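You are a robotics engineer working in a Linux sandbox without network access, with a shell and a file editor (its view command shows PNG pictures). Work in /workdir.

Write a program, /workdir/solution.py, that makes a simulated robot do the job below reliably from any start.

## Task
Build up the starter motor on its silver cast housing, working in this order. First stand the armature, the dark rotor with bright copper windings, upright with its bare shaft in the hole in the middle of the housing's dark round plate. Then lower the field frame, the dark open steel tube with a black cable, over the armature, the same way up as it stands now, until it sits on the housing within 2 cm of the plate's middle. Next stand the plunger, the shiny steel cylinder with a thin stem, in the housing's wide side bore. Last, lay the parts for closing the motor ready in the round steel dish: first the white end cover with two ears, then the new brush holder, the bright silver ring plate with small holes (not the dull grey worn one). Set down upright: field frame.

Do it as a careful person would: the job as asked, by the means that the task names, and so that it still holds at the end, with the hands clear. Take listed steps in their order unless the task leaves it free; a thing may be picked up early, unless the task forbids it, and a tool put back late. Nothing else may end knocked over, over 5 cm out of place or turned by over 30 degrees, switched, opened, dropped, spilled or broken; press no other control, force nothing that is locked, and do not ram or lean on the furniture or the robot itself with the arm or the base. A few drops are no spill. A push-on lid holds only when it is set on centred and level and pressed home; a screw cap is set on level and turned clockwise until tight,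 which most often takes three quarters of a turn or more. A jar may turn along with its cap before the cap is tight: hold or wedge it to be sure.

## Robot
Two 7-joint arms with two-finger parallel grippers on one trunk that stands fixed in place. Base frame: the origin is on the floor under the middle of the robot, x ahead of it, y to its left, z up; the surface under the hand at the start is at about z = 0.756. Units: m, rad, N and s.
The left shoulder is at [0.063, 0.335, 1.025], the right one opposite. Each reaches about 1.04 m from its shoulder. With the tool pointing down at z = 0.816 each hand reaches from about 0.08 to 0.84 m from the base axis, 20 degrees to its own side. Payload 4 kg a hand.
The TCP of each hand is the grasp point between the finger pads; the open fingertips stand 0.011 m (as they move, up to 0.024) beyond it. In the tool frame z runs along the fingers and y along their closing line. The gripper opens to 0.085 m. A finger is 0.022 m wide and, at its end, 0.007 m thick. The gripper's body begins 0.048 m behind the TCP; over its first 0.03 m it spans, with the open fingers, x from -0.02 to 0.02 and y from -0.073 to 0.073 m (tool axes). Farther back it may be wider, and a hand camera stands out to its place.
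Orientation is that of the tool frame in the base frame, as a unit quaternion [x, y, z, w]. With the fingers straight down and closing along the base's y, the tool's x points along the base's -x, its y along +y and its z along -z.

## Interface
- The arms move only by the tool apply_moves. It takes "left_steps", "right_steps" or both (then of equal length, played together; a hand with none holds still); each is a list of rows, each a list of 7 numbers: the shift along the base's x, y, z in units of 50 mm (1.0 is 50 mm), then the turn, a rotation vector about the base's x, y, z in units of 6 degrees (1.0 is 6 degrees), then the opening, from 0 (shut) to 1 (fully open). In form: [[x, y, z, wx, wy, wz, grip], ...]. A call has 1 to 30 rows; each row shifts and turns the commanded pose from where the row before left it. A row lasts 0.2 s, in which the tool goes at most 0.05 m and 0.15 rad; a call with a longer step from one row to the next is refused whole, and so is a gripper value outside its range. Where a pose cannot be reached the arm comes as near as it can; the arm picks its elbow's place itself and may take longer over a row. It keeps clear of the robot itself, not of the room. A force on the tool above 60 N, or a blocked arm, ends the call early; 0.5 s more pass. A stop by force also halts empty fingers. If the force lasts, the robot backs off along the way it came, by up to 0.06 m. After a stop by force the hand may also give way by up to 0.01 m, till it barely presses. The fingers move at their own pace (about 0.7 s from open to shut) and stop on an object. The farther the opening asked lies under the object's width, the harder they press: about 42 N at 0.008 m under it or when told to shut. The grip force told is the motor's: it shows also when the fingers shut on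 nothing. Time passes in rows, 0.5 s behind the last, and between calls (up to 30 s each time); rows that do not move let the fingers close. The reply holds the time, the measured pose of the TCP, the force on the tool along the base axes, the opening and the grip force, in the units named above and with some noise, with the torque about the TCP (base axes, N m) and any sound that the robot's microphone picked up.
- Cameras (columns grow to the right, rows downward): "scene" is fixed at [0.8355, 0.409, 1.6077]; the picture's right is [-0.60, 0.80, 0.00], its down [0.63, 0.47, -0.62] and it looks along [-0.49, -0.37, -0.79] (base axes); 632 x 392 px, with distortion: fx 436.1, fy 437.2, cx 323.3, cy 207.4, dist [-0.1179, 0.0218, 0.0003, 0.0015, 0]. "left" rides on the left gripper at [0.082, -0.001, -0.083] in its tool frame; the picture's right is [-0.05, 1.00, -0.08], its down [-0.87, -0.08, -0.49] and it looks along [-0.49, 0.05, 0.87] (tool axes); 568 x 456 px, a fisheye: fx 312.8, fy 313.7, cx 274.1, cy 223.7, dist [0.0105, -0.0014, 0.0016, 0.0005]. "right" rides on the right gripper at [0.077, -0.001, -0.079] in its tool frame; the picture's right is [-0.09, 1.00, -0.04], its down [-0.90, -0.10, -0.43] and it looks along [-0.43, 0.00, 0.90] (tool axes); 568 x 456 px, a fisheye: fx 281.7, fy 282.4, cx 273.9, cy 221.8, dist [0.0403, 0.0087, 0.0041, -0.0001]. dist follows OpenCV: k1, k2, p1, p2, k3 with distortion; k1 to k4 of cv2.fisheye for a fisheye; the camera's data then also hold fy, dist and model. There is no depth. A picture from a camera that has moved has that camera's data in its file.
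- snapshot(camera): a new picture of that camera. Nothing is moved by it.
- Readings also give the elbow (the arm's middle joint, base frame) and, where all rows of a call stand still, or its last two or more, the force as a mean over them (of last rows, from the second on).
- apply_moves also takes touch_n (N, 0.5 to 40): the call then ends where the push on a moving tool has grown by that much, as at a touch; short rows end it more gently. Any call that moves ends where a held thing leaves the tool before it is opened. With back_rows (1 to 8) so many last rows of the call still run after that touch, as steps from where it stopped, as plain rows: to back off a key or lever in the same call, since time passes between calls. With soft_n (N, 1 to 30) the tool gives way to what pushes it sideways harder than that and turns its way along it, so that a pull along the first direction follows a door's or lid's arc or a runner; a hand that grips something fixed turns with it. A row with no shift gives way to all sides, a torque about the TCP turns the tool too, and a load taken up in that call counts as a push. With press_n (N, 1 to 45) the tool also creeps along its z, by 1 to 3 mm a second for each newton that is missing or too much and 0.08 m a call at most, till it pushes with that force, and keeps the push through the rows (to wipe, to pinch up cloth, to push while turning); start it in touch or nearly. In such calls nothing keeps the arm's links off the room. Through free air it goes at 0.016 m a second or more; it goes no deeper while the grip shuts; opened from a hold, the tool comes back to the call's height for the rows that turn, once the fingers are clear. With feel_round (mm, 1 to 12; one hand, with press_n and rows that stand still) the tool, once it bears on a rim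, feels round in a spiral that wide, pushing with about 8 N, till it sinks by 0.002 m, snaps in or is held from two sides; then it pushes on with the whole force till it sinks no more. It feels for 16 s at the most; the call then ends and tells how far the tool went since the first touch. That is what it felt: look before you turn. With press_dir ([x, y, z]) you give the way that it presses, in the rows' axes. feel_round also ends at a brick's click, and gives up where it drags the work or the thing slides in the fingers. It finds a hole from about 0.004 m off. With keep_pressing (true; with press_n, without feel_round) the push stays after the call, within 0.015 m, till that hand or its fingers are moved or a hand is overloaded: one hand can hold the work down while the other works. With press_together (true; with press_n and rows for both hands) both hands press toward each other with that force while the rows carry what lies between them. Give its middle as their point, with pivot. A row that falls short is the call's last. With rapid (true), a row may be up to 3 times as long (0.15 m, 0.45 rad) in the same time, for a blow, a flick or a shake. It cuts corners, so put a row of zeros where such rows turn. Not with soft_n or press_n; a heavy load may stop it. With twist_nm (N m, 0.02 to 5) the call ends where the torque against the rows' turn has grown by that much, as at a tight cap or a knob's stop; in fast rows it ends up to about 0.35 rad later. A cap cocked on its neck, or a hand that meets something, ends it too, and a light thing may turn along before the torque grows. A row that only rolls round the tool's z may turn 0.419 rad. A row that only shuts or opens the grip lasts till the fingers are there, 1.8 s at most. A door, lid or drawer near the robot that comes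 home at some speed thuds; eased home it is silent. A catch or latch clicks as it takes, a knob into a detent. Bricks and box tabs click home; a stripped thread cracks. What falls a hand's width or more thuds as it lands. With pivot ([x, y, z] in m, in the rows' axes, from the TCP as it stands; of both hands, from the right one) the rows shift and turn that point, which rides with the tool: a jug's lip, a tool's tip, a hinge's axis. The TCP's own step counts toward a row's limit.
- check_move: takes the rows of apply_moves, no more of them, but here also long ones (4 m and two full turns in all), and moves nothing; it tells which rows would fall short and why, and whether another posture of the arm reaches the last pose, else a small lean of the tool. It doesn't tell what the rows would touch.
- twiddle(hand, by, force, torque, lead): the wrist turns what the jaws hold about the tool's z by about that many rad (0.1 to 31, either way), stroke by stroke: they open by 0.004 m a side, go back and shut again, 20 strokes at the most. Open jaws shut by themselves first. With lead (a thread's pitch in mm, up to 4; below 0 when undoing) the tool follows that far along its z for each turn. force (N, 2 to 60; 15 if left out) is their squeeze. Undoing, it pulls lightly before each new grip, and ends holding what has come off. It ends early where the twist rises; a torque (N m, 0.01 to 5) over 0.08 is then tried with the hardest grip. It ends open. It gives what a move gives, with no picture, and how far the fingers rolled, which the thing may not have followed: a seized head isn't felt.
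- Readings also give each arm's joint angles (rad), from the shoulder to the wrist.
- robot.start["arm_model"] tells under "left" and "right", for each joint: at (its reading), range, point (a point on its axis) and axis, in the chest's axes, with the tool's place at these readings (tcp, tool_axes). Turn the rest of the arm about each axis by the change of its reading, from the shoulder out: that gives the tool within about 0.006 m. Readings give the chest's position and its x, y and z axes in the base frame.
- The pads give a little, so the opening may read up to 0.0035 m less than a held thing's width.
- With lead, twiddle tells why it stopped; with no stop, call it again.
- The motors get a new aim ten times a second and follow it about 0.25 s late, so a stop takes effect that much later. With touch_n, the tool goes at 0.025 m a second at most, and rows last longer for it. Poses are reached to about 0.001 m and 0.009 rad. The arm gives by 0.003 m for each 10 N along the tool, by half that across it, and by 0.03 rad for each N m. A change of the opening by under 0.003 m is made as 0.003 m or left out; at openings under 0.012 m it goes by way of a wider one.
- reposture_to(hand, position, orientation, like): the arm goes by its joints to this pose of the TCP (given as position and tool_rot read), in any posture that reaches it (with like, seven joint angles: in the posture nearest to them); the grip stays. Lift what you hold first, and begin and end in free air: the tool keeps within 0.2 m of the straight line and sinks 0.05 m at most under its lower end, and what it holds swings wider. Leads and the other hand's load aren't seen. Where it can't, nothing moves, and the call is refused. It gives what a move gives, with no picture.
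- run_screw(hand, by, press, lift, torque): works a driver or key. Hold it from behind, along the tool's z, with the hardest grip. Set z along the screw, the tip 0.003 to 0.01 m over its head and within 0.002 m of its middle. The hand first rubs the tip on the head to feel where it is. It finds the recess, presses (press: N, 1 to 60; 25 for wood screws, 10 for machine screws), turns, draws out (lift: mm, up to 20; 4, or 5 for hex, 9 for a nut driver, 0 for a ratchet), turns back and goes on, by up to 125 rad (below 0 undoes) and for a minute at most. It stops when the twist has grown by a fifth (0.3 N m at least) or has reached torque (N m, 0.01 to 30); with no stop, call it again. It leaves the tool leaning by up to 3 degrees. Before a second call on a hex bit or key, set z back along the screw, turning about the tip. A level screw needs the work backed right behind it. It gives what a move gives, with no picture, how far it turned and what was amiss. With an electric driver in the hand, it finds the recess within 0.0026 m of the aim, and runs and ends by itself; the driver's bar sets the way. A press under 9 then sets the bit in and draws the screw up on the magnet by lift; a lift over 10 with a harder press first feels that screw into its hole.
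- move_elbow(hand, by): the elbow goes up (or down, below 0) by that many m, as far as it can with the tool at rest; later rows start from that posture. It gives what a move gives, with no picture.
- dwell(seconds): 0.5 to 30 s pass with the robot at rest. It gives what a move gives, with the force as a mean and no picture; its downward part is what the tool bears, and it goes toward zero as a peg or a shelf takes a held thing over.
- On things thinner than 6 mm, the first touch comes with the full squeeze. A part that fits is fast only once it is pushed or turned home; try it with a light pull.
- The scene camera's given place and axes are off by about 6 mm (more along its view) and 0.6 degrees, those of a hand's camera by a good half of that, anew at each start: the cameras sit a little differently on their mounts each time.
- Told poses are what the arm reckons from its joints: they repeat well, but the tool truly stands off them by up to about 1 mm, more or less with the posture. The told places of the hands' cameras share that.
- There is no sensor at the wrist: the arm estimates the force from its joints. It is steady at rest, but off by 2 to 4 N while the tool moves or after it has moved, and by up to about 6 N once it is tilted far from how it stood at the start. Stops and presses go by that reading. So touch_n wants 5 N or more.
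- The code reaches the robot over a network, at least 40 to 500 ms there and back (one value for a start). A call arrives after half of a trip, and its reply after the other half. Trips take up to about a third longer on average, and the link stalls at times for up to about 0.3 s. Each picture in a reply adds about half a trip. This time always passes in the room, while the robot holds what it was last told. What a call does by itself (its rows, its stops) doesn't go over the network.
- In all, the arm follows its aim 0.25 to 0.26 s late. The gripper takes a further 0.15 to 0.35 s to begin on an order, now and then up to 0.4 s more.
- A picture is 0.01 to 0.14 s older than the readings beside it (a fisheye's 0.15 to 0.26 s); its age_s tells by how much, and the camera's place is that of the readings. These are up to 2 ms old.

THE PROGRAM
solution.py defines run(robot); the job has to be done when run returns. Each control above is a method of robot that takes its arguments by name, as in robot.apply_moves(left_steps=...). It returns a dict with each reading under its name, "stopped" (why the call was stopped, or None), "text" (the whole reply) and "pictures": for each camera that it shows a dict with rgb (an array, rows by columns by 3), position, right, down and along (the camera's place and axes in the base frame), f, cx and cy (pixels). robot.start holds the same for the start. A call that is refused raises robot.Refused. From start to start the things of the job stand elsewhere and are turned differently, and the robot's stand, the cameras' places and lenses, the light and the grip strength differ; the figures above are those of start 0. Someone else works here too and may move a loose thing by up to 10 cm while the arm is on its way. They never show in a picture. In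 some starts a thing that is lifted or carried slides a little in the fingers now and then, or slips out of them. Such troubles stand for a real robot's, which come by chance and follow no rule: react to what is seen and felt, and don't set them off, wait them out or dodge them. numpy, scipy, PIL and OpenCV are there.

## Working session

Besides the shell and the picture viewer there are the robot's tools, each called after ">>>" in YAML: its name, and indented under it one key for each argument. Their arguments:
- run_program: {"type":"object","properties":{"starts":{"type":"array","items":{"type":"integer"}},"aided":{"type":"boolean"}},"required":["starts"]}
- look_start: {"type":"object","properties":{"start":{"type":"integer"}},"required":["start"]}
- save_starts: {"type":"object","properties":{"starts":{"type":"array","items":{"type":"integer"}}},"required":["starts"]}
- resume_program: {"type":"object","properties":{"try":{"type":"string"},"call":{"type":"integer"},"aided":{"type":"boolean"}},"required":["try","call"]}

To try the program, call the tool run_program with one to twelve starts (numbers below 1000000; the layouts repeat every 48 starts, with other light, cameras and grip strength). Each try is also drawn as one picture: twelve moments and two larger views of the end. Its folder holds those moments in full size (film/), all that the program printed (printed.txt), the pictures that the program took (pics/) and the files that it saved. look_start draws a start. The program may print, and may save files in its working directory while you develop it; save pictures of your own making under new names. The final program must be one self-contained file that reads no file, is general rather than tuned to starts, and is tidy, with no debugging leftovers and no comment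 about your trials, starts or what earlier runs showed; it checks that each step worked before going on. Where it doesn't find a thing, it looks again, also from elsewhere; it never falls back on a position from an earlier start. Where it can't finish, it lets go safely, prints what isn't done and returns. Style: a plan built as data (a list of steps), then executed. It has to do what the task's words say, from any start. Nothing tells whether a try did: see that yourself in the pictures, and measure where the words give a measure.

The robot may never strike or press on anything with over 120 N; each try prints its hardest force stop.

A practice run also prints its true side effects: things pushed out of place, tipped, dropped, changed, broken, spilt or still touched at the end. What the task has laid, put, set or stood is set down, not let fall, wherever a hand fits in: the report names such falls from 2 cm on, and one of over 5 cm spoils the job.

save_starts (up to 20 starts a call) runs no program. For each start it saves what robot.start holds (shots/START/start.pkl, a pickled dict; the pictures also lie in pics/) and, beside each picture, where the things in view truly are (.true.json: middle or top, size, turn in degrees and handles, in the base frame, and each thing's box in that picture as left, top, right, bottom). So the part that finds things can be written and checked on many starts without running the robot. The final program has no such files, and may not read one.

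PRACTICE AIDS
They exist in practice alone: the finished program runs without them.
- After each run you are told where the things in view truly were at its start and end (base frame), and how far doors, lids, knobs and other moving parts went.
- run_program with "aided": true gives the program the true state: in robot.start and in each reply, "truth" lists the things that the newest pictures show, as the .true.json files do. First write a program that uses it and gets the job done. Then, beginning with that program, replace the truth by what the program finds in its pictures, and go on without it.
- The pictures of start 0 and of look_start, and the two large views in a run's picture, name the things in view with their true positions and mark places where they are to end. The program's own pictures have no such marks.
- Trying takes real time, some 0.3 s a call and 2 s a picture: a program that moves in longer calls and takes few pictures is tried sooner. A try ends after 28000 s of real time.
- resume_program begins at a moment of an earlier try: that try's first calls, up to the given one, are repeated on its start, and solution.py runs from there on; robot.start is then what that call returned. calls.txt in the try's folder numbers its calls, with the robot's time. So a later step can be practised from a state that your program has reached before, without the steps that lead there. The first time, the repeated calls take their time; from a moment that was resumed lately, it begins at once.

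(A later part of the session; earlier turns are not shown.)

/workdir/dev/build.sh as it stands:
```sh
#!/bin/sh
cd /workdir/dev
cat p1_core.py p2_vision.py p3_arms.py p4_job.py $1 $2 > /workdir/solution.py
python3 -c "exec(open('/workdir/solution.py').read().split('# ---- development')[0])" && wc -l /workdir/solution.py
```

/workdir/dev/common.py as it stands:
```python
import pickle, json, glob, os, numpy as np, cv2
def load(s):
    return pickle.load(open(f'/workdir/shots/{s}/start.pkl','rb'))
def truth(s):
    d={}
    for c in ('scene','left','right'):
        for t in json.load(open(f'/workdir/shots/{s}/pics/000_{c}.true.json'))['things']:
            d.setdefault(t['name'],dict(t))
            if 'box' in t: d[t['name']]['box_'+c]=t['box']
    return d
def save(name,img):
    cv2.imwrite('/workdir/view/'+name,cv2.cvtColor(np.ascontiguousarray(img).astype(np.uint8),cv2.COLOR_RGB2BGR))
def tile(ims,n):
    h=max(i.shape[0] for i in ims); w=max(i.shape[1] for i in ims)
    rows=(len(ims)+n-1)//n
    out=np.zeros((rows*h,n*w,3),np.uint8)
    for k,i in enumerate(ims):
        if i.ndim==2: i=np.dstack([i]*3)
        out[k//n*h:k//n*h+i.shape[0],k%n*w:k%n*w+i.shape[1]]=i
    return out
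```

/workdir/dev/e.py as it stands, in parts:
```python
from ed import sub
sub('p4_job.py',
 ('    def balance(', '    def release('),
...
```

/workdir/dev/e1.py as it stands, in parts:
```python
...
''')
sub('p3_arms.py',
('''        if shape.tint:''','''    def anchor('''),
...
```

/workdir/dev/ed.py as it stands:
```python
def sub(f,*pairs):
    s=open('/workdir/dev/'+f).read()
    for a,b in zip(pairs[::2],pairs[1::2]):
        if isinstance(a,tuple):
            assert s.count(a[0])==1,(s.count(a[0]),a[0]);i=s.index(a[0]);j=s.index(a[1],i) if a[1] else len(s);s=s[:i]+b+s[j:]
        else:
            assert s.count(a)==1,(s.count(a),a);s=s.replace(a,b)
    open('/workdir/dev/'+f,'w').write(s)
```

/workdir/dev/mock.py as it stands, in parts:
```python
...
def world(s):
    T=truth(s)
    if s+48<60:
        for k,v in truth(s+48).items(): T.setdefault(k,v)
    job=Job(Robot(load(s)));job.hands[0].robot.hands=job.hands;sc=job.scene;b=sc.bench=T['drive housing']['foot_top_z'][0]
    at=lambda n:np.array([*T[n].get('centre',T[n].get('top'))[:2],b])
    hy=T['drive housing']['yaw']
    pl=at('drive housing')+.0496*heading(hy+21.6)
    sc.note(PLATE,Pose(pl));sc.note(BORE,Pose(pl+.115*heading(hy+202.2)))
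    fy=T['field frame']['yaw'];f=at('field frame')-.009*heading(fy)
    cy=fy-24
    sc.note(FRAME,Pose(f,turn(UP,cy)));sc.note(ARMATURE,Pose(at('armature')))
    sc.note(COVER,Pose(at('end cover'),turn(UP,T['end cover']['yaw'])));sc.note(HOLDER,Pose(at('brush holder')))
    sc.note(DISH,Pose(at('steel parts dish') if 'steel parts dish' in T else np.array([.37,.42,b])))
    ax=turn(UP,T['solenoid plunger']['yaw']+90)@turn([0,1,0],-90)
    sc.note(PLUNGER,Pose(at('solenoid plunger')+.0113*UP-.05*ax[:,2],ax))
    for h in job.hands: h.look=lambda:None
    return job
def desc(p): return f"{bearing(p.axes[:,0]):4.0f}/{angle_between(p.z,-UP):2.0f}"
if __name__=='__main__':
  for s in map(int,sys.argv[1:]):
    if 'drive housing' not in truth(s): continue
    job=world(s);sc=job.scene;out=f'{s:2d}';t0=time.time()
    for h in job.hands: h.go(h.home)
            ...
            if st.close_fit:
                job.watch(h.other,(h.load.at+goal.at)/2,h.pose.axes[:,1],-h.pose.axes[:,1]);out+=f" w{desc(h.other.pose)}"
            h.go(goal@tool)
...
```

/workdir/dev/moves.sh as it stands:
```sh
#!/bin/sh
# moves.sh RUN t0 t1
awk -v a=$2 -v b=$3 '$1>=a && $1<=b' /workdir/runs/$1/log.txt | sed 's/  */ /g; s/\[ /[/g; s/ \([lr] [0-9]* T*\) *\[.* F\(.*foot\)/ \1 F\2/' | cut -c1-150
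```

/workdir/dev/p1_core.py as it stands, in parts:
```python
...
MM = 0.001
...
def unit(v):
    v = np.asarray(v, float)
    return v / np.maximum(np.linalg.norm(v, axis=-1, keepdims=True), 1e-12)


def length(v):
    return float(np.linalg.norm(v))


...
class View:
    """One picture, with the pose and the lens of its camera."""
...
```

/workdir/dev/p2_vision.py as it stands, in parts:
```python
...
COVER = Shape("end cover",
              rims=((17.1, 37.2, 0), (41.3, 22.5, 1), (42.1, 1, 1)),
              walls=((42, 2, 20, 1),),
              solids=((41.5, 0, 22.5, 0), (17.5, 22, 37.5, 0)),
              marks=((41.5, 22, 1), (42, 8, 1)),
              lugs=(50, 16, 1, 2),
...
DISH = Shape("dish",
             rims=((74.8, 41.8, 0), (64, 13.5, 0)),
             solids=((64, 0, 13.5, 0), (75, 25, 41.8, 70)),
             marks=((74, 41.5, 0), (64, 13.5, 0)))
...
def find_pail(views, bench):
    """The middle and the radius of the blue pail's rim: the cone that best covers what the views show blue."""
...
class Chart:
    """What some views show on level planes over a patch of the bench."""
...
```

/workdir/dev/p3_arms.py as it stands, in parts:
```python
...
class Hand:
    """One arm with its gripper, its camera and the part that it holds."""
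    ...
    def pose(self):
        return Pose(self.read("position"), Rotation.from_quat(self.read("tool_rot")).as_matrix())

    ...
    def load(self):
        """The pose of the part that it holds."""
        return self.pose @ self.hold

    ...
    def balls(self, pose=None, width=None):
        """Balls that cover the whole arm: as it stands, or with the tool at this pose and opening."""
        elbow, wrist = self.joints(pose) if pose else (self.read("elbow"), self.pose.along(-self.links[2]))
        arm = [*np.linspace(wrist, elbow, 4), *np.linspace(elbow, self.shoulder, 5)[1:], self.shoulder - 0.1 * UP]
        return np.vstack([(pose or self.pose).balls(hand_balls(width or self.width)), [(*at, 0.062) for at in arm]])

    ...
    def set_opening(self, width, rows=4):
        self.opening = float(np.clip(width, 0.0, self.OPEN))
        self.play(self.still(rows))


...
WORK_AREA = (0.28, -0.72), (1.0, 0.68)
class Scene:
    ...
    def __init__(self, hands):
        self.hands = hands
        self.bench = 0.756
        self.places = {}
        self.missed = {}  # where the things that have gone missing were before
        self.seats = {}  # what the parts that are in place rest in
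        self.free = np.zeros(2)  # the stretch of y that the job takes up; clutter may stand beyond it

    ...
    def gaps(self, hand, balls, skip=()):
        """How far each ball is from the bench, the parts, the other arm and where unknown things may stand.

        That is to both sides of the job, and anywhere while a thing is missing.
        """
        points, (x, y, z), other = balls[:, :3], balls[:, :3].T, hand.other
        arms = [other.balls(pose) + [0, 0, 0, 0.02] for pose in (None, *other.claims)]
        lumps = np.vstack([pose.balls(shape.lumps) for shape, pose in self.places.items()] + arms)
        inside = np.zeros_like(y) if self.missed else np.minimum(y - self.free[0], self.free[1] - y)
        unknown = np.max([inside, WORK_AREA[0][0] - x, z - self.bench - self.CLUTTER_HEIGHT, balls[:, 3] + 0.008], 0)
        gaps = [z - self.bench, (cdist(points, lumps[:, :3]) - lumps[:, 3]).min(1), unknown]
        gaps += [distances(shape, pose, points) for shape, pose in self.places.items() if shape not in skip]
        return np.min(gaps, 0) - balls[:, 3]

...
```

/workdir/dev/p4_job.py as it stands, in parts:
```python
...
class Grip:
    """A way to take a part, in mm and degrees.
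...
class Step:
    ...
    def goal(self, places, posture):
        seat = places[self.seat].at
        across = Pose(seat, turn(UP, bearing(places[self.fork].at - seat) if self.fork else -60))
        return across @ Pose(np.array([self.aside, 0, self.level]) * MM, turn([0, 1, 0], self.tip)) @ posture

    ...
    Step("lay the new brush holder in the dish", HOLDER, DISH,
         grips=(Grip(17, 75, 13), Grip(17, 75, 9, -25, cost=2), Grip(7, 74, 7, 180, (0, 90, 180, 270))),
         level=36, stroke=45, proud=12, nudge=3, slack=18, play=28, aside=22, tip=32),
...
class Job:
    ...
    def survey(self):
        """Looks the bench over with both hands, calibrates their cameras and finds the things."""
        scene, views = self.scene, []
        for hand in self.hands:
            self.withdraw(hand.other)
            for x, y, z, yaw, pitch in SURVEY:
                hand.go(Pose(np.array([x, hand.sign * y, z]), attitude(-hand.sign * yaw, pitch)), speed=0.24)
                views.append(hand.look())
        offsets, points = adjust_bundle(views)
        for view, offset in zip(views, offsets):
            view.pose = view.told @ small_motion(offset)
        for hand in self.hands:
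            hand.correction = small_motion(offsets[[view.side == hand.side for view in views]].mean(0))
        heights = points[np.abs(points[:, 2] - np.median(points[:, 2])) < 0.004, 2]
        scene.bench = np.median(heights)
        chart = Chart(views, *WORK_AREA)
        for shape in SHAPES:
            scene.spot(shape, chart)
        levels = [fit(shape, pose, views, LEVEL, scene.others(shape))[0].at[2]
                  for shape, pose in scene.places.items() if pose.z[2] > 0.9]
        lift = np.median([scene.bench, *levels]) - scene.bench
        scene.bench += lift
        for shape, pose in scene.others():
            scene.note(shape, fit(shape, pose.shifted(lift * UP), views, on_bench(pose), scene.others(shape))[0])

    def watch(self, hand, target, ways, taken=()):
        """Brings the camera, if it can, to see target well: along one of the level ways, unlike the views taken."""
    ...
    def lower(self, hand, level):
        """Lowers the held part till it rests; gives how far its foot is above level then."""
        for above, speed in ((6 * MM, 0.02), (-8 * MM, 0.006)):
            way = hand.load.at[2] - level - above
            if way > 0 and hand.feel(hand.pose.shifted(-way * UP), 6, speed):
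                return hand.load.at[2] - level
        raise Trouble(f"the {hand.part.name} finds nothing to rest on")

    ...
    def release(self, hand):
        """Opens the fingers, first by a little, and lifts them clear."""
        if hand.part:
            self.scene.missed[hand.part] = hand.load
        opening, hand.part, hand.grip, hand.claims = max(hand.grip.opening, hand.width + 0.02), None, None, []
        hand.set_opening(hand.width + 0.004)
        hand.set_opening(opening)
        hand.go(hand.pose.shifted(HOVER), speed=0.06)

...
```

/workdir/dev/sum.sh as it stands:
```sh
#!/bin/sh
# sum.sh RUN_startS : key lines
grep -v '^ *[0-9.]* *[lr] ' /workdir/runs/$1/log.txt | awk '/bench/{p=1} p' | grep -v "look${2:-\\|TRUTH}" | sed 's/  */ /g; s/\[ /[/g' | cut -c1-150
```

```bash
cd /workdir/dev && python3 - <<'E'
from ed import sub
sub('p3_arms.py','''        self.free = np.zeros(2)''','''        self.pail = np.zeros(3)  # x, y and radius
        self.free = np.zeros(2)''',
'''from the bench, the parts, the other arm and where''','''from the bench, the parts, the pail, the other arm and where''',
'''        gaps = [z - self.bench, (cdist(points, lumps[:, :3]) - lumps[:, 3]).min(1), unknown]
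''','''        pail = np.maximum(np.hypot(x - self.pail[0], y - self.pail[1]) - self.pail[2] - 0.008, above)
        gaps = [z - self.bench, (cdist(points, lumps[:, :3]) - lumps[:, 3]).min(1), pail, unknown]
''',
'''        unknown = np.max([inside, WORK_AREA[0][0] - x, z - self.bench - self.CLUTTER_HEIGHT, balls[:, 3] + 0.008], 0)
''','''        above = z - self.bench - self.CLUTTER_HEIGHT
        unknown = np.max([inside, WORK_AREA[0][0] - x, above, balls[:, 3] + 0.008], 0)
''')
sub('p4_job.py','''        chart = Chart(views, *WORK_AREA)
''','''        scene.pail = find_pail(views, scene.bench)
        chart = Chart(views, *WORK_AREA)
''','Grip(17, 75, 13), Grip(17, 75, 9, -25, cost=2), Grip(7, 74, 7, 180','Grip(17, 73.5, 13), Grip(17, 73.5, 9, -25, cost=2), Grip(7, 73.5, 7, 180')
sub('mock.py',"job.watch(h.other,(h.load.at+goal.at)/2,h.pose.axes[:,1],-h.pose.axes[:,1])","job.watch(h.other,(h.load.at+goal.at)/2,np.outer((1,-1),h.pose.axes[:,1]))",
"    for h in job.hands: h.look=lambda:None\n    return job\ndef desc","""    for h in job.hands: h.look=lambda:None
    V=[View(load(s)['pictures'][c],c) for c in ('scene','left')]
    V[0].rays=lambda px,v=V[0]:unit(np.column_stack([cv2.undistortPoints(px[:,None].astype(float),np.array([[v.focal[0],0,v.middle[0]],[0,v.focal[1],v.middle[1]],[0,0,1]]),v.dist)[:,0],np.ones(len(px))]))
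    sc.pail=find_pail(V,b)
    return job
def desc""","out=f'{s:2d}'","out=f'{s:2d} p{(sc.pail[1]-sc.pail[2])*100:.0f} c{(length(sc.pail[:2]-sc.places[COVER].at[:2])-sc.pail[2])*100:.0f} d{(length(sc.pail[:2]-sc.places[DISH].at[:2])-sc.pail[2])*100:.0f}'")
E
(python3 mock.py $(seq 0 23) > /tmp/m1.txt 2>&1 &  python3 mock.py $(seq 24 47) > /tmp/m2.txt 2>&1; wait); cat /tmp/m1.txt /tmp/m2.txt | awk -F'|' '{print $1 "|" $5 "|" $6}' | sed 's/  */ /g'; grep -c TROUBLE /tmp/m?.txt
```

```text
 0 p52 c26 d18 | l 0 10/ 0 0.2> -45/ 0 0.3 | l 0 -30/ 0 0.1> -60/32 0.2 5s
 1 p53 c26 d20 | l 0 -16/ 0 0.3> -45/ 0 0.2 | l 0 -30/ 0 0.1> -60/32 0.3 5s
 2 p47 c26 d14 | l 0 -10/ 0 1.1> -45/ 0 0.2 | l 0 -15/ 0 0.2> -60/32 0.5 4s
 3 p62 c28 d37 | l 0 2/ 0 0.6> 15/ 0 0.1 | l 0 -30/ 0 0.2> -42/32 0.9 4s
 4 p50 c31 d21 | l 0 0/ 0 0.4> 15/ 0 0.1 | l 0 -30/ 0 0.1> -60/32 0.4 5s
 5 p53 c25 d16 | l 0 -3/ 0 0.4> -45/ 0 0.2 | l 0 -30/ 0 0.1> -60/32 0.2 4s
 6 p56 c30 d17 | l 0 9/ 0 0.6> -45/ 0 0.2 | l 0 -30/ 0 0.1> -60/32 0.4 4s
 7 p61 c29 d18 | l 0 -15/ 0 0.3> -45/ 0 0.2 | l 0 -15/ 0 0.3> -60/32 0.2 4s
 8 p54 c31 d24 | l 0 -5/ 0 0.6> -45/ 0 0.2 | l 0 -60/ 0 0.5> -60/32 0.5 4s
 9 p56 c26 d12 | l 0 -95/ 0 0.3> -45/ 0 0.6 | l 0 -30/ 0 0.3> -60/32 0.2 4s
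10 p49 c7 d25 | l-20 15/20 0.7> 60/20 0.2 | l 0 -30/ 0 0.2> -60/32 0.4 5s
11 p52 c26 d18 | l 0 15/ 0 0.4> 15/ 0 0.1 | l 0 -30/ 0 0.1> -60/32 0.3 5s
12 p60 c33 d27 | l 0 -5/ 0 0.3> -45/ 0 0.2 | l 0 -45/ 0 0.1> -60/32 0.3 5s
13 p50 c28 d32 | l 0 25/ 0 0.4> 15/ 0 0.2 | l 0 -60/ 0 0.1> -60/32 0.4 5s
14 p54 c29 d22 | l 0 20/ 0 0.2> 15/ 0 0.3 | l 0 -30/ 0 0.1> -60/32 0.2 5s
15 p53 c29 d28 | l 0 -15/ 0 0.5> -45/ 0 0.2 | l 0 -15/ 0 0.2> -60/32 0.3 5s
16 p50 c25 d22 | l-35 1/35 0.7> 120/35 0.9 | l 0 -30/ 0 0.2> -60/32 0.6 5s
17 p52 c33 d26 | l-20 8/20 1.0> 15/20 0.3 | l 0 -30/ 0 0.2> -60/32 0.5 6s
18 p51 c22 d10 | l 0 14/ 0 0.4> -45/ 0 0.8 | l 0 -30/ 0 0.1> -60/32 0.3 5s
19 p55 c25 d22 | l-20 -10/20 0.5> 105/20 0.4 | l 0 -30/ 0 0.1> -60/32 0.2 6s
20 p58 c34 d22 | l 0 -7/ 0 0.3> -45/ 0 0.2 | l 0 -60/ 0 0.3> -60/32 0.3 6s
21 p42 c25 d14 | l 0 -8/ 0 1.1> -45/ 0 0.4 | l 0 -30/ 0 0.3> -60/32 0.2 5s
22 p57 c31 d17 | l 0 12/ 0 0.3> -45/ 0 0.4 | l 0 -30/ 0 0.1> -60/32 0.2 6s
23 p58 c29 d25 | l 0 -33/ 0 0.4> 15/ 0 0.2 | l 0 -30/ 0 0.1> -60/32 0.3 6s
24 p54 c29 d27 | l 0 -15/ 0 0.4> 15/ 0 0.1 | l 0 -30/ 0 0.1> -60/32 0.4 5s
25 p43 c21 d21 | l 0 10/ 0 0.9> -45/ 0 0.2 | l 0 -15/ 0 0.2> -60/32 1.3 4s
26 p53 c28 d22 | l-35 3/35 0.7> 105/35 0.5 | l 0 -30/ 0 0.2> -60/32 0.2 4s
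27 p51 c13 d28 | l 0 2/ 0 0.2> 15/ 0 0.2 | l 0 -60/ 0 0.2> -60/32 0.8 4s
28 p50 c22 d21 | l 0 -13/ 0 0.5> -45/ 0 0.2 | l 0 -15/ 0 0.1> -60/32 0.4 4s
29 p63 c32 d19 | l 0 3/ 0 0.4> 15/ 0 0.1 | l 0 -15/ 0 0.1> -60/32 0.3 4s
30 p63 c11 d32 | l 0 7/ 0 0.3> 15/ 0 0.2 | l 0 -45/ 0 0.1> -60/32 0.3 4s
31 p53 c29 d16 | l-35 3/35 0.5> 105/35 0.4 | l 0 -30/ 0 0.1> -60/32 0.4 4s
32 p53 c25 d29 | l 0 -16/ 0 0.4> -45/ 0 0.2 | l 0 -30/ 0 0.2> -60/32 0.3 4s
33 p53 c28 d21 | l-20 -21/20 0.6> 105/20 0.4 | l 0 -45/ 0 0.1> -60/32 0.4 5s
34 p56 c29 d12 | l 0 78/ 0 0.4> -45/ 0 0.3 | l 0 -30/ 0 0.1> -60/32 0.3 5s
35 p53 c24 d26 | l-20 9/20 0.9> -60/20 0.2 | l 0 -30/ 0 0.1> -60/32 0.5 5s
36 p64 c34 d22 | l 0 6/ 0 0.6> 15/ 0 0.1 | l 0 -30/ 0 0.1> -60/32 0.3 4s
37 p43 c27 d22 | l-35 10/35 0.9> 45/35 0.3 | l 0 -15/ 0 0.2> -60/32 0.6 5s
38 p58 c32 d19 | l 0 -7/ 0 1.1> -45/ 0 0.2 | l 0 -15/ 0 0.2> -60/32 0.6 4s
39 p51 c29 d16 | l 0 1/ 0 0.5> -45/ 0 0.4 | l 0 -75/ 0 0.2> -60/32 0.2 5s
40 p62 c25 d20 | l 0 2/ 0 0.2> -45/ 0 0.3 | l 0 -30/ 0 0.2> -60/32 0.2 5s
41 p65 c30 d21 | l 0 -12/ 0 0.3> -45/ 0 0.2 | l 0 -15/ 0 0.1> -60/32 0.3 5s
43 p55 c30 d24 | l 0 17/ 0 0.4> 15/ 0 0.2 | l 0 -30/ 0 0.1> -60/32 0.3 6s
45 p70 c36 d21 | l 0 -3/ 0 0.2> -45/ 0 0.2 | l 0 -45/ 0 0.1> -60/32 0.2 6s
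46 p58 c23 d27 | l-20 22/20 0.4> 90/20 0.5 | l 0 0/ 0 0.2> -60/32 0.2 6s
47 p55 c24 d16 | l-35 7/35 0.5> 75/35 0.2 | l 0 -15/ 0 0.1> -60/32 0.4 5s
/tmp/m0.txt:0
/tmp/m1.txt:0
/tmp/m2.txt:0
```

```bash
cd /workdir/dev && grep -n "TROUBLE\|STEP" ../runs/035_start97/log.txt | cut -c1-150; T=$(grep "nothing to rest" ../runs/035_start97/log.txt | awk '{print $1}'); ./moves.sh 035_start97 $(python3 -c "print($T-22)") $(python3 -c "print($T+22)"); ./sum.sh 035_start107 | grep -v "^[0-9.]* settle\|drift" | head -40
```

```text
51:  69.5 STEP 0 armature call 34
92: 160.0 STEP 1 field frame call 67
128: 236.4 TROUBLE the field frame finds nothing to rest on [ 516.8 -132.   844.7] []
152: 283.2 STEP 2 plunger call 118
213: 388.6 STEP 3 end cover call 169
246: 446.4 STEP 4 brush holder call 195
 223.1 l 44 T F [0.4 -0.4 -16.9] w78.0 e3/64 foot [516.9 -131.4 854.8] z[0. -0.1 57.3] x-0 
 225.8 l 14 T F [0.9 0.7 -13.2] w78.0 e4/64 foot [517.4 -132.6 851. ] z[-0.1 0.2 57.3] x-0 touch
 227.9 l 6  F [-0.7 -0.8 -16.4] w78.0 e3/64 foot [516.7 -132. 854.5] z[0. -0. 57.3] x-0 
 227.9 look 22 left
 227.9 look 23 right
 227.9 hold [-85.4 1.8 82.4] z[42.7 -0.1 -38.2] x-52 -> [-87.3 0.5 85.4] z[41.8 -0.2 -39.2] x-51 [0.65, 0.61, 0.6, 0.59, 0.55, 0.53]
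 227.9 TRUTH field frame [0.524, -0.126, 0.921] 32.0 1 [0.853, 0.989]
 231.7 l 3  F [-0.3 -0.3 -16.6] w78.0 e4/64 foot [516.7 -132. 851.8] z[-0.9 0.8 57.3] x-0 
 233.2 l 3  F [0.2 -1.1 -15.9] w78.0 e4/64 foot [516. -131.4 851.8] z[-1. 0.8 57.3] x-0 
 236.4 l 12 T F [0.3 -1.6 -10.1] w78.0 e4/64 foot [516.8 -132. 844.7] z[-1.3 0.9 57.3] x-0 
 236.4 TROUBLE the field frame finds nothing to rest on [516.8 -132. 844.7] []
 241.2 r 17 [389.2 -536.1 1135.4] z[-0.2 -0. -57.3] x0 F [-1.2 2. -1.7] w85.3 e1/68 
 242.3 look unwind right [-25 10 7 78 -1 91 33] [-26 10 7 79 -1 90 33]
 247.5 l 16  F [0.9 -0.1 -16.6] w76.7 e2/67 foot [515.8 -131.6 1044.6] z[0.5 -0.1 57.3] x-0 
 249.0 l 3  F [-1.5 0. -16.7] w76.7 e1/67 foot [517.2 -132.1 1051.9] z[-0.1 -0. 57.3] x0 
 253.9 r 17 [470.6 -251.4 1039.9] z[27.2 46.6 -19.3] x59 F [-0.4 -1.2 0.1] w85.3 e6/66 
 253.9 look 24 left
 253.9 look 25 right
 253.9 confirm housing [0.62] [0.2 0.1 -0. ]
 253.9 TRUTH field frame seat [0.516, -0.132, 0.846] -96.0
 253.9 hold [-87.3 0.5 85.4] z[41.8 -0.2 -39.2] x-51 -> [-85.7 1.7 89.4] z[41.3 -0.2 -39.8] x-50 [0.73, 0.73, 0.61, 0.47, 0.47, 0.46]
 253.9 TRUTH field frame [0.525, -0.129, 1.118] 37.0 1 [1.05, 1.186]
 59.3 bench 0.7641986433459952
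 59.3 STEP 0 armature call 33
 90.8 GRIP armature right 184 0 [575.2 -350.7 961.1] z[0. 0. -57.3] x-0 0.9s
 90.8 confirm armature [0.74] [-0.1 -0.4 -0. ]
 116.0 confirm housing [0.78] [-0.2 0.4 -0. ]
 116.0 hold [0.4 -0.9 197.4] z[0. 0.2 -57.3] x-0 -> [1.9 -1.3 197.9] z[-0.6 0.3 -57.3] x-0 [0.8, 0.55, 0.5, 0.47, 0.46, 0.39]
 116.0 pilot [0.2 0.1 -0. ] [0.78] seat [588.3 -84.2 764.2]
 148.8 settle armature [589.3 -85. 803.3] z[-0.5 0.1 57.3] x45 [0.63, 0.45, 0.39, 0.36, 0.34, 0.33] 0.4s
 148.8 ERROR armature 0.12
 148.8 STEP 1 field frame call 67
 165.7 GRIP field frame left 105 -48 [548.7 170.8 871.8] z[39.2 16.6 -38.3] x23 0.4s
 165.7 confirm field frame [0.7] [-0.4 -1.1 -0. ]
 192.5 confirm housing [0.77] [-0.4 -0.4 0. ]
 192.5 hold [-78.3 0.2 74.6] z[42.7 0.1 -38.2] x29 -> [-76.9 0.2 75. ] z[42.3 0.2 -38.6] x29 [0.77, 0.69, 0.66, 0.49, 0.47, 0.46]
 220.2 settle field frame [586.2 -87.9 844.3] z[1.4 1.5 57.3] x-60 [0.57, 0.5, 0.45, 0.43, 0.43, 0.42] 0.4s
 220.2 ERROR field frame 0.28
 220.2 STEP 2 plunger call 99
 238.7 GRIP plunger left 71 -55 [434.5 -197.2 792.3] z[32.6 4.4 -46.9] x-172 0.1s
 238.7 confirm plunger [0.55] [1.3 0.3 -0. ]
 268.2 confirm side bore [0.73] [2.5 -6.5 -0. ]
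 268.2 hold [-57.9 0.5 63. ] z[46.8 0. -33. ] x0 -> [-56.6 0.1 61.8] z[46.9 0. -32.9] x0 [0.64, 0.53, 0.5, 0.49, 0.48, 0.47]
 279.9 confirm side bore [0.72] [-0. -0.2 -0. ]
 279.9 hold [-56.6 0.1 61.8] z[46.9 0. -32.9] x0 -> [-58.2 0.2 61.3] z[47.4 0.1 -32.3] x0 [0.61, 0.6, 0.58, 0.56, 0.55, 0.51]
 313.0 settle plunger [537. 4.5 782.8] z[0.4 3.8 57.2] x-62 [0.76, 0.76, 0.61, 0.5, 0.46, 0.45] 0.3s
 313.0 ERROR plunger 0.79
 313.0 STEP 3 end cover call 150
 329.8 GRIP end cover left 31 0 [641.9 311.7 811.7] z[0. 0. -57.3] x15 0.3s
 329.8 confirm end cover [0.84] [-0.1 -0.7 -0. ]
 340.4 TROUBLE the fingers did not close on the end cover []
 346.8 SEARCH end cover
 360.0 settle end cover [651.5 393. 764.2] z[-0. 0. 57.3] x15 [0.84, 0.83, 0.83, 0.83, 0.83, 0.82] 4.8s
 377.3 GRIP end cover left 31 0 [651.5 393. 811.7] z[0. -0. -57.3] x15 0.3s
 377.3 confirm end cover [0.84] [0.2 -1. -0. ]
 396.0 confirm dish [0.7] [0.3 -0.4 -0. ]
 396.0 hold [0.4 0.1 48.7] z[-0.3 -0.2 -57.3] x0 -> [0.4 0.5 48.9] z[-0.9 -0.2 -57.3] x0 [0.68, 0.53, 0.44, 0.41, 0.37, 0.32]
 411.0 settle end cover [437.9 352.9 776.9] z[0.5 -0. 57.3] x15 [0.79, 0.77, 0.75, 0.75, 0.74, 0.73] 1.1s
 411.0 ERROR end cover 0.12
 411.0 STEP 4 brush holder call 198
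 422.9 GRIP brush holder left 17 0 [428.4 138.5 782.7] z[-0. 0. -57.3] x-30 1.6s
 422.9 confirm brush holder [0.94] [-0.7 0. 0. ]
```

```bash
cd /workdir/dev && ./moves.sh 035_start107 192 221; echo; ./moves.sh 035_start107 268 314;  echo; ./moves.sh 035_start97 200 214; ./moves.sh 035_start97 254 284
```

```text
 192.5 r 16 [512.6 -217.7 1108.2] z[23.4 40.8 -32.7] x60 F [-2.3 2.1 0.1] w85.1 e0/68 
 192.5 look 20 left
 192.5 look 21 right
 192.5 confirm housing [0.77] [-0.4 -0.4 0. ]
 192.5 TRUTH field frame seat [0.589, -0.085, 0.846] -84.0
 192.5 hold [-78.3 0.2 74.6] z[42.7 0.1 -38.2] x29 -> [-76.9 0.2 75. ] z[42.3 0.2 -38.6] x29 [0.77, 0.69, 0.66, 0.49, 0.47, 0.46]
 192.5 TRUTH field frame [0.596, -0.089, 1.119] -34.0 0 [1.052, 1.187]
 196.8 l 7 T F [1.9 -2.5 -13. ] w78.3 e1/67 foot [587.5 -85.2 1027.4] z[0.1 0.1 57.3] x-60 
 198.1 l 3  F [0.5 -1.6 -13.3] w78.3 e1/67 foot [587.8 -85.2 1025.9] z[0.1 0.1 57.3] x-60 
 199.4 l 3  F [0.4 -1.6 -13.2] w78.3 e1/67 foot [588.2 -84.7 1026. ] z[0.1 0.1 57.3] x-60 
 210.6 l 44 T F [0.7 -1.1 -11.4] w78.3 e2/63 foot [588.4 -84.7 851.1] z[-0.3 0.3 57.3] x-60 
 213.0 l 11 T F [-0.6 -0.4 -5. ] w78.1 e2/63 foot [590.2 -85.3 846.3] z[-0.5 0.4 57.3] x-60 touch
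 216.2 l 4 [586.1 -81.1 950.3] z[32.8 -27.4 -38.1] x-40 F [2. -2. 3.4] w82.7 e2/63 
 217.7 l 4 [586. -81. 949.9] z[32.8 -27.4 -38.1] x-40 F [2.1 -2.1 3.3] w82.7 e2/63 
 220.2 l 9 [586. -80.8 1015.3] z[32.8 -27.4 -38.1] x-40 F [1.8 -2. 1.9] w82.7 e1/65 
 220.2 look 22 left
 220.2 look 23 right
 220.2 settle field frame [586.2 -87.9 844.3] z[1.4 1.5 57.3] x-60 [0.57, 0.5, 0.45, 0.43, 0.43, 0.42] 0.4s
 220.2 TRUTH field frame [0.603, -0.094, 0.914] -40.0 0 [0.846, 0.981]
 220.2 ERROR field frame 0.28
 220.2 STEP 2 plunger call 99

 268.2 r 17 [476.1 -88.6 938.2] z[23.3 40.7 -33. ] x60 F [-1.7 2.9 0.6] w85.1 e3/65 
 268.2 look 25 left
 268.2 look 26 right
 268.2 confirm side bore [0.73] [2.5 -6.5 -0. ]
 268.2 TRUTH drive housing [0.572, -0.045, 0.807] -81.0 0 [0.764, 0.85]
 268.2 hold [-57.9 0.5 63. ] z[46.8 0. -33. ] x0 -> [-56.6 0.1 61.8] z[46.9 0. -32.9] x0 [0.64, 0.53, 0.5, 0.49, 0.48, 0.47]
 268.2 TRUTH solenoid plunger [0.536, 0.017, 0.927] -62.0 0 [0.877, 0.977]
 271.7 l 7 T F [1.5 -0.4 1.6] w22.4 e26/53 foot [537.3 12.1 850.6] z[-0.1 -0.2 57.3] x-62 
 273.0 l 3  F [2.7 -1.4 1.1] w22.4 e26/53 foot [537. 10.4 851.3] z[0.3 0.2 57.3] x-62 
 274.4 l 3  F [1. -1.9 1.3] w22.4 e26/52 foot [537.1 11.7 850.8] z[0.3 0.2 57.3] x-62 
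 275.7 l 3  F [1.3 -2. 1.1] w22.4 e26/53 foot [537.2 10.2 851.6] z[0.3 0.2 57.3] x-62 
 277.0 l 3  F [2. -1.4 0.8] w22.4 e26/52 foot [537. 11.6 851. ] z[0.3 0.2 57.3] x-62 
 278.4 l 3  F [1.8 -1.4 0.2] w22.4 e26/53 foot [537.9 10.9 850.9] z[0.3 0.2 57.3] x-62 
 279.9 l 3  F [1.3 -1.9 0. ] w22.4 e26/53 foot [536.6 10.8 851.5] z[0.3 0.2 57.3] x-62 
 279.9 look 27 left
 279.9 look 28 right
 279.9 confirm side bore [0.72] [-0. -0.2 -0. ]
 279.9 TRUTH drive housing [0.572, -0.045, 0.807] -81.0 0 [0.764, 0.85]
 279.9 hold [-56.6 0.1 61.8] z[46.9 0. -32.9] x0 -> [-58.2 0.2 61.3] z[47.4 0.1 -32.3] x0 [0.61, 0.6, 0.58, 0.56, 0.55, 0.51]
 279.9 TRUTH solenoid plunger [0.537, 0.011, 0.902] -61.0 0 [0.851, 0.952]
 282.2 l 1 T F [1.9 -1.4 1.5] w22.4 e27/51 foot [538.1 9.9 850.7] z[-0.2 0.4 57.3] x-62 
 283.5 l 3  F [1.2 -0.1 0.1] w22.4 e26/52 foot [537.6 11.4 850.2] z[-0.3 -0.3 57.3] x-62 
 284.8 l 3  F [1.4 -1.2 0. ] w22.4 e26/52 foot [536.7 10.8 849.9] z[-0.3 -0.3 57.3] x-62 
 286.1 l 3  F [1.5 -1. -0.1] w22.4 e26/52 foot [536.7 10.8 849.9] z[-0.3 -0.3 57.3] x-62 
 287.4 l 3  F [1.8 -0.6 0.3] w22.4 e26/52 foot [537.7 11.1 850.4] z[-0.3 -0.3 57.3] x-62 
 288.8 l 3  F [1.4 -1.4 1.7] w22.4 e26/52 foot [536.9 10.3 850.2] z[-0.3 -0.3 57.3] x-62 
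 290.1 l 3  F [0.9 -0.9 0.3] w22.4 e26/52 foot [537.6 11. 850.8] z[-0.3 -0.3 57.3] x-62 
 294.2 l 16 T F [1.6 -1.7 0.8] w22.4 e30/45 foot [537.5 10.5 787.9] z[-0.3 -0.3 57.3] x-62 
 296.8 l 12 T F [0.7 -1.6 2.9] w22.4 e30/44 foot [537.7 11.3 782. ] z[-0.3 -0.3 57.3] x-62 touch
 298.4 l 4  F [1.2 -0.8 -0.4] w22.4 e30/45 foot [536.2 10.4 788.1] z[0.1 -0.1 57.3] x-62 
 299.7 l 3  F [1.7 -2.3 0.3] w22.4 e30/45 foot [537.7 10.8 788.3] z[0.1 -0.1 57.3] x-62 
 301.0 l 3  F [1.7 -2.2 0.3] w22.4 e30/45 foot [537.6 10.7 788.3] z[0.1 -0.1 57.3] x-62 
 303.6 l 12 T F [1.8 -1.4 2.5] w22.4 e30/44 foot [537.4 10.7 782.1] z[0. -0. 57.3] x-62 touch
 303.6 look 29 left
 306.8 l 9  F [1.6 -1.2 2.2] w29.7 e30/44 foot [537.2 10.7 782.1] z[0.2 0. 57.3] x-62 
 306.8 look 30 left
 306.8 drift [0.6 -0.9 0.7]
 306.8 TRUTH solenoid plunger [0.538, 0.01, 0.833] -61.0 0 [0.783, 0.883]
 308.6 l 4 [529.2 26.6 864.7] z[22.4 -41.7 -32.3] x-62 F [1.7 -1.3 2.3] w33.7 e30/44 
 310.5 l 4 [529.2 26.6 864.7] z[22.4 -41.7 -32.3] x-62 F [1.4 -1.3 2.4] w50.8 e30/44 
 313.0 l 9 [529.1 26.8 929.1] z[22.4 -41.7 -32.3] x-62 F [2. -1. 2.4] w50.8 e26/52 
 313.0 look 31 left
 313.0 look 32 right
 313.0 settle plunger [537. 4.5 782.8] z[0.4 3.8 57.2] x-62 [0.76, 0.76, 0.61, 0.5, 0.46, 0.45] 0.3s
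 313.0 TRUTH solenoid plunger [0.538, 0.01, 0.833] -61.0 0 [0.783, 0.883]
 313.0 ERROR plunger 0.79
 313.0 STEP 3 end cover call 150

 200.7 l 30  F [0.5 -0.2 -16.4] w78.0 e2/68 foot [516. -130.9 1051.9] z[0.1 0.1 57.3] x-0 
 206.2 r 17 [470.7 -250.5 1038.9] z[27. 46.4 -20. ] x59 F [-0.9 -1.4 0.2] w85.3 e4/66 
 206.2 look 20 left
 206.2 look 21 right
 206.2 confirm housing [0.65] [0.5 -0.9 -0. ]
 206.2 TRUTH field frame seat [0.516, -0.132, 0.846] -96.0
 206.2 hold [-77.9 0.7 74.2] z[42.6 -0.2 -38.3] x-51 -> [-85.4 1.8 82.4] z[42.7 -0.1 -38.2] x-52 [0.72, 0.71, 0.67, 0.48, 0.48, 0.47]
 206.2 TRUTH field frame [0.523, -0.127, 1.108] 32.0 0 [1.04, 1.175]
 210.2 l 4 T F [0.3 -0.4 -16.2] w78.0 e1/67 foot [517.4 -131.6 1027.1] z[-0.2 -0.2 57.3] x0 
 211.7 l 3  F [-0.1 -0.5 -16.8] w78.0 e1/67 foot [516.9 -132.1 1025.6] z[0. -0.2 57.3] x-0 
 258.5 l 7 T F [-0.8 -0.6 -16. ] w76.7 e1/67 foot [516.7 -132.6 1026.5] z[0.1 0.1 57.3] x0 
 259.9 l 3  F [-0.9 -0.9 -16.2] w76.7 e1/67 foot [516.9 -132.6 1025.9] z[0.1 0.1 57.3] x0 
 272.0 l 44 T F [0.2 -0.9 -16.7] w76.7 e2/64 foot [516.7 -133.8 854.5] z[-0.2 0.2 57.3] x0 
 275.3 l 14 T F [-0.5 -0.4 -10.4] w76.7 e3/64 foot [517.1 -132.8 846.7] z[-0.2 -0. 57.3] x0 touch
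 278.7 l 4 [512.6 -128. 966.8] z[31.8 -26.4 -39.7] x-40 F [0.6 -0.7 -0.2] w80.7 e3/64 
 280.5 l 4 [512.8 -127.8 967.1] z[31.9 -26.4 -39.6] x-40 F [0.5 -0.6 0.1] w85.3 e3/64 
 283.2 l 9 [513.7 -127.8 1031.7] z[31.9 -26.4 -39.6] x-40 F [-0.6 -0.5 -1.1] w85.3 e0/66 
 283.2 look 26 left
 283.2 look 27 right
 283.2 settle field frame [517.3 -132.9 846.4] z[-0.1 0.6 57.3] x0 [0.67, 0.45, 0.42, 0.37, 0.37, 0.36] 0.4s
 283.2 TRUTH field frame [0.523, -0.127, 0.914] 37.0 0 [0.846, 0.981]
 283.2 ERROR field frame 0.07
 283.2 STEP 2 plunger call 118
```

```bash
cd /workdir/dev && python3 - <<'E'
from ed import sub
sub('p4_job.py','''        opening, hand.part, hand.grip, hand.claims = max(hand.grip.opening, hand.width + 0.02), None, None, []
        hand.set_opening(hand.width + 0.004)
''','''        opening = np.clip(hand.width + 0.02, hand.grip.opening, Hand.OPEN)
        hand.part, hand.grip, hand.claims = None, None, []
        hand.set_opening(min(hand.width + 0.004, opening - 0.004))
''','(-8 * MM, 0.006)','(-14 * MM, 0.006)')
from common import *
print({n:sorted({truth(s)[n]['tilt'] for s in range(60) if n in truth(s)}) for n in('end cover','brush holder','armature','field frame','solenoid plunger')})
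E
./build.sh p9_debug.py; python3 smoke.py 009_start0 | tail -3
```

```text
{'end cover': [0, 1], 'brush holder': [0], 'armature': [0], 'field frame': [0], 'solenoid plunger': [90]}
1478 /workdir/solution.py
not done: stand the plunger in the side bore
not done: lay the end cover in the dish
not done: lay the new brush holder in the dish
```

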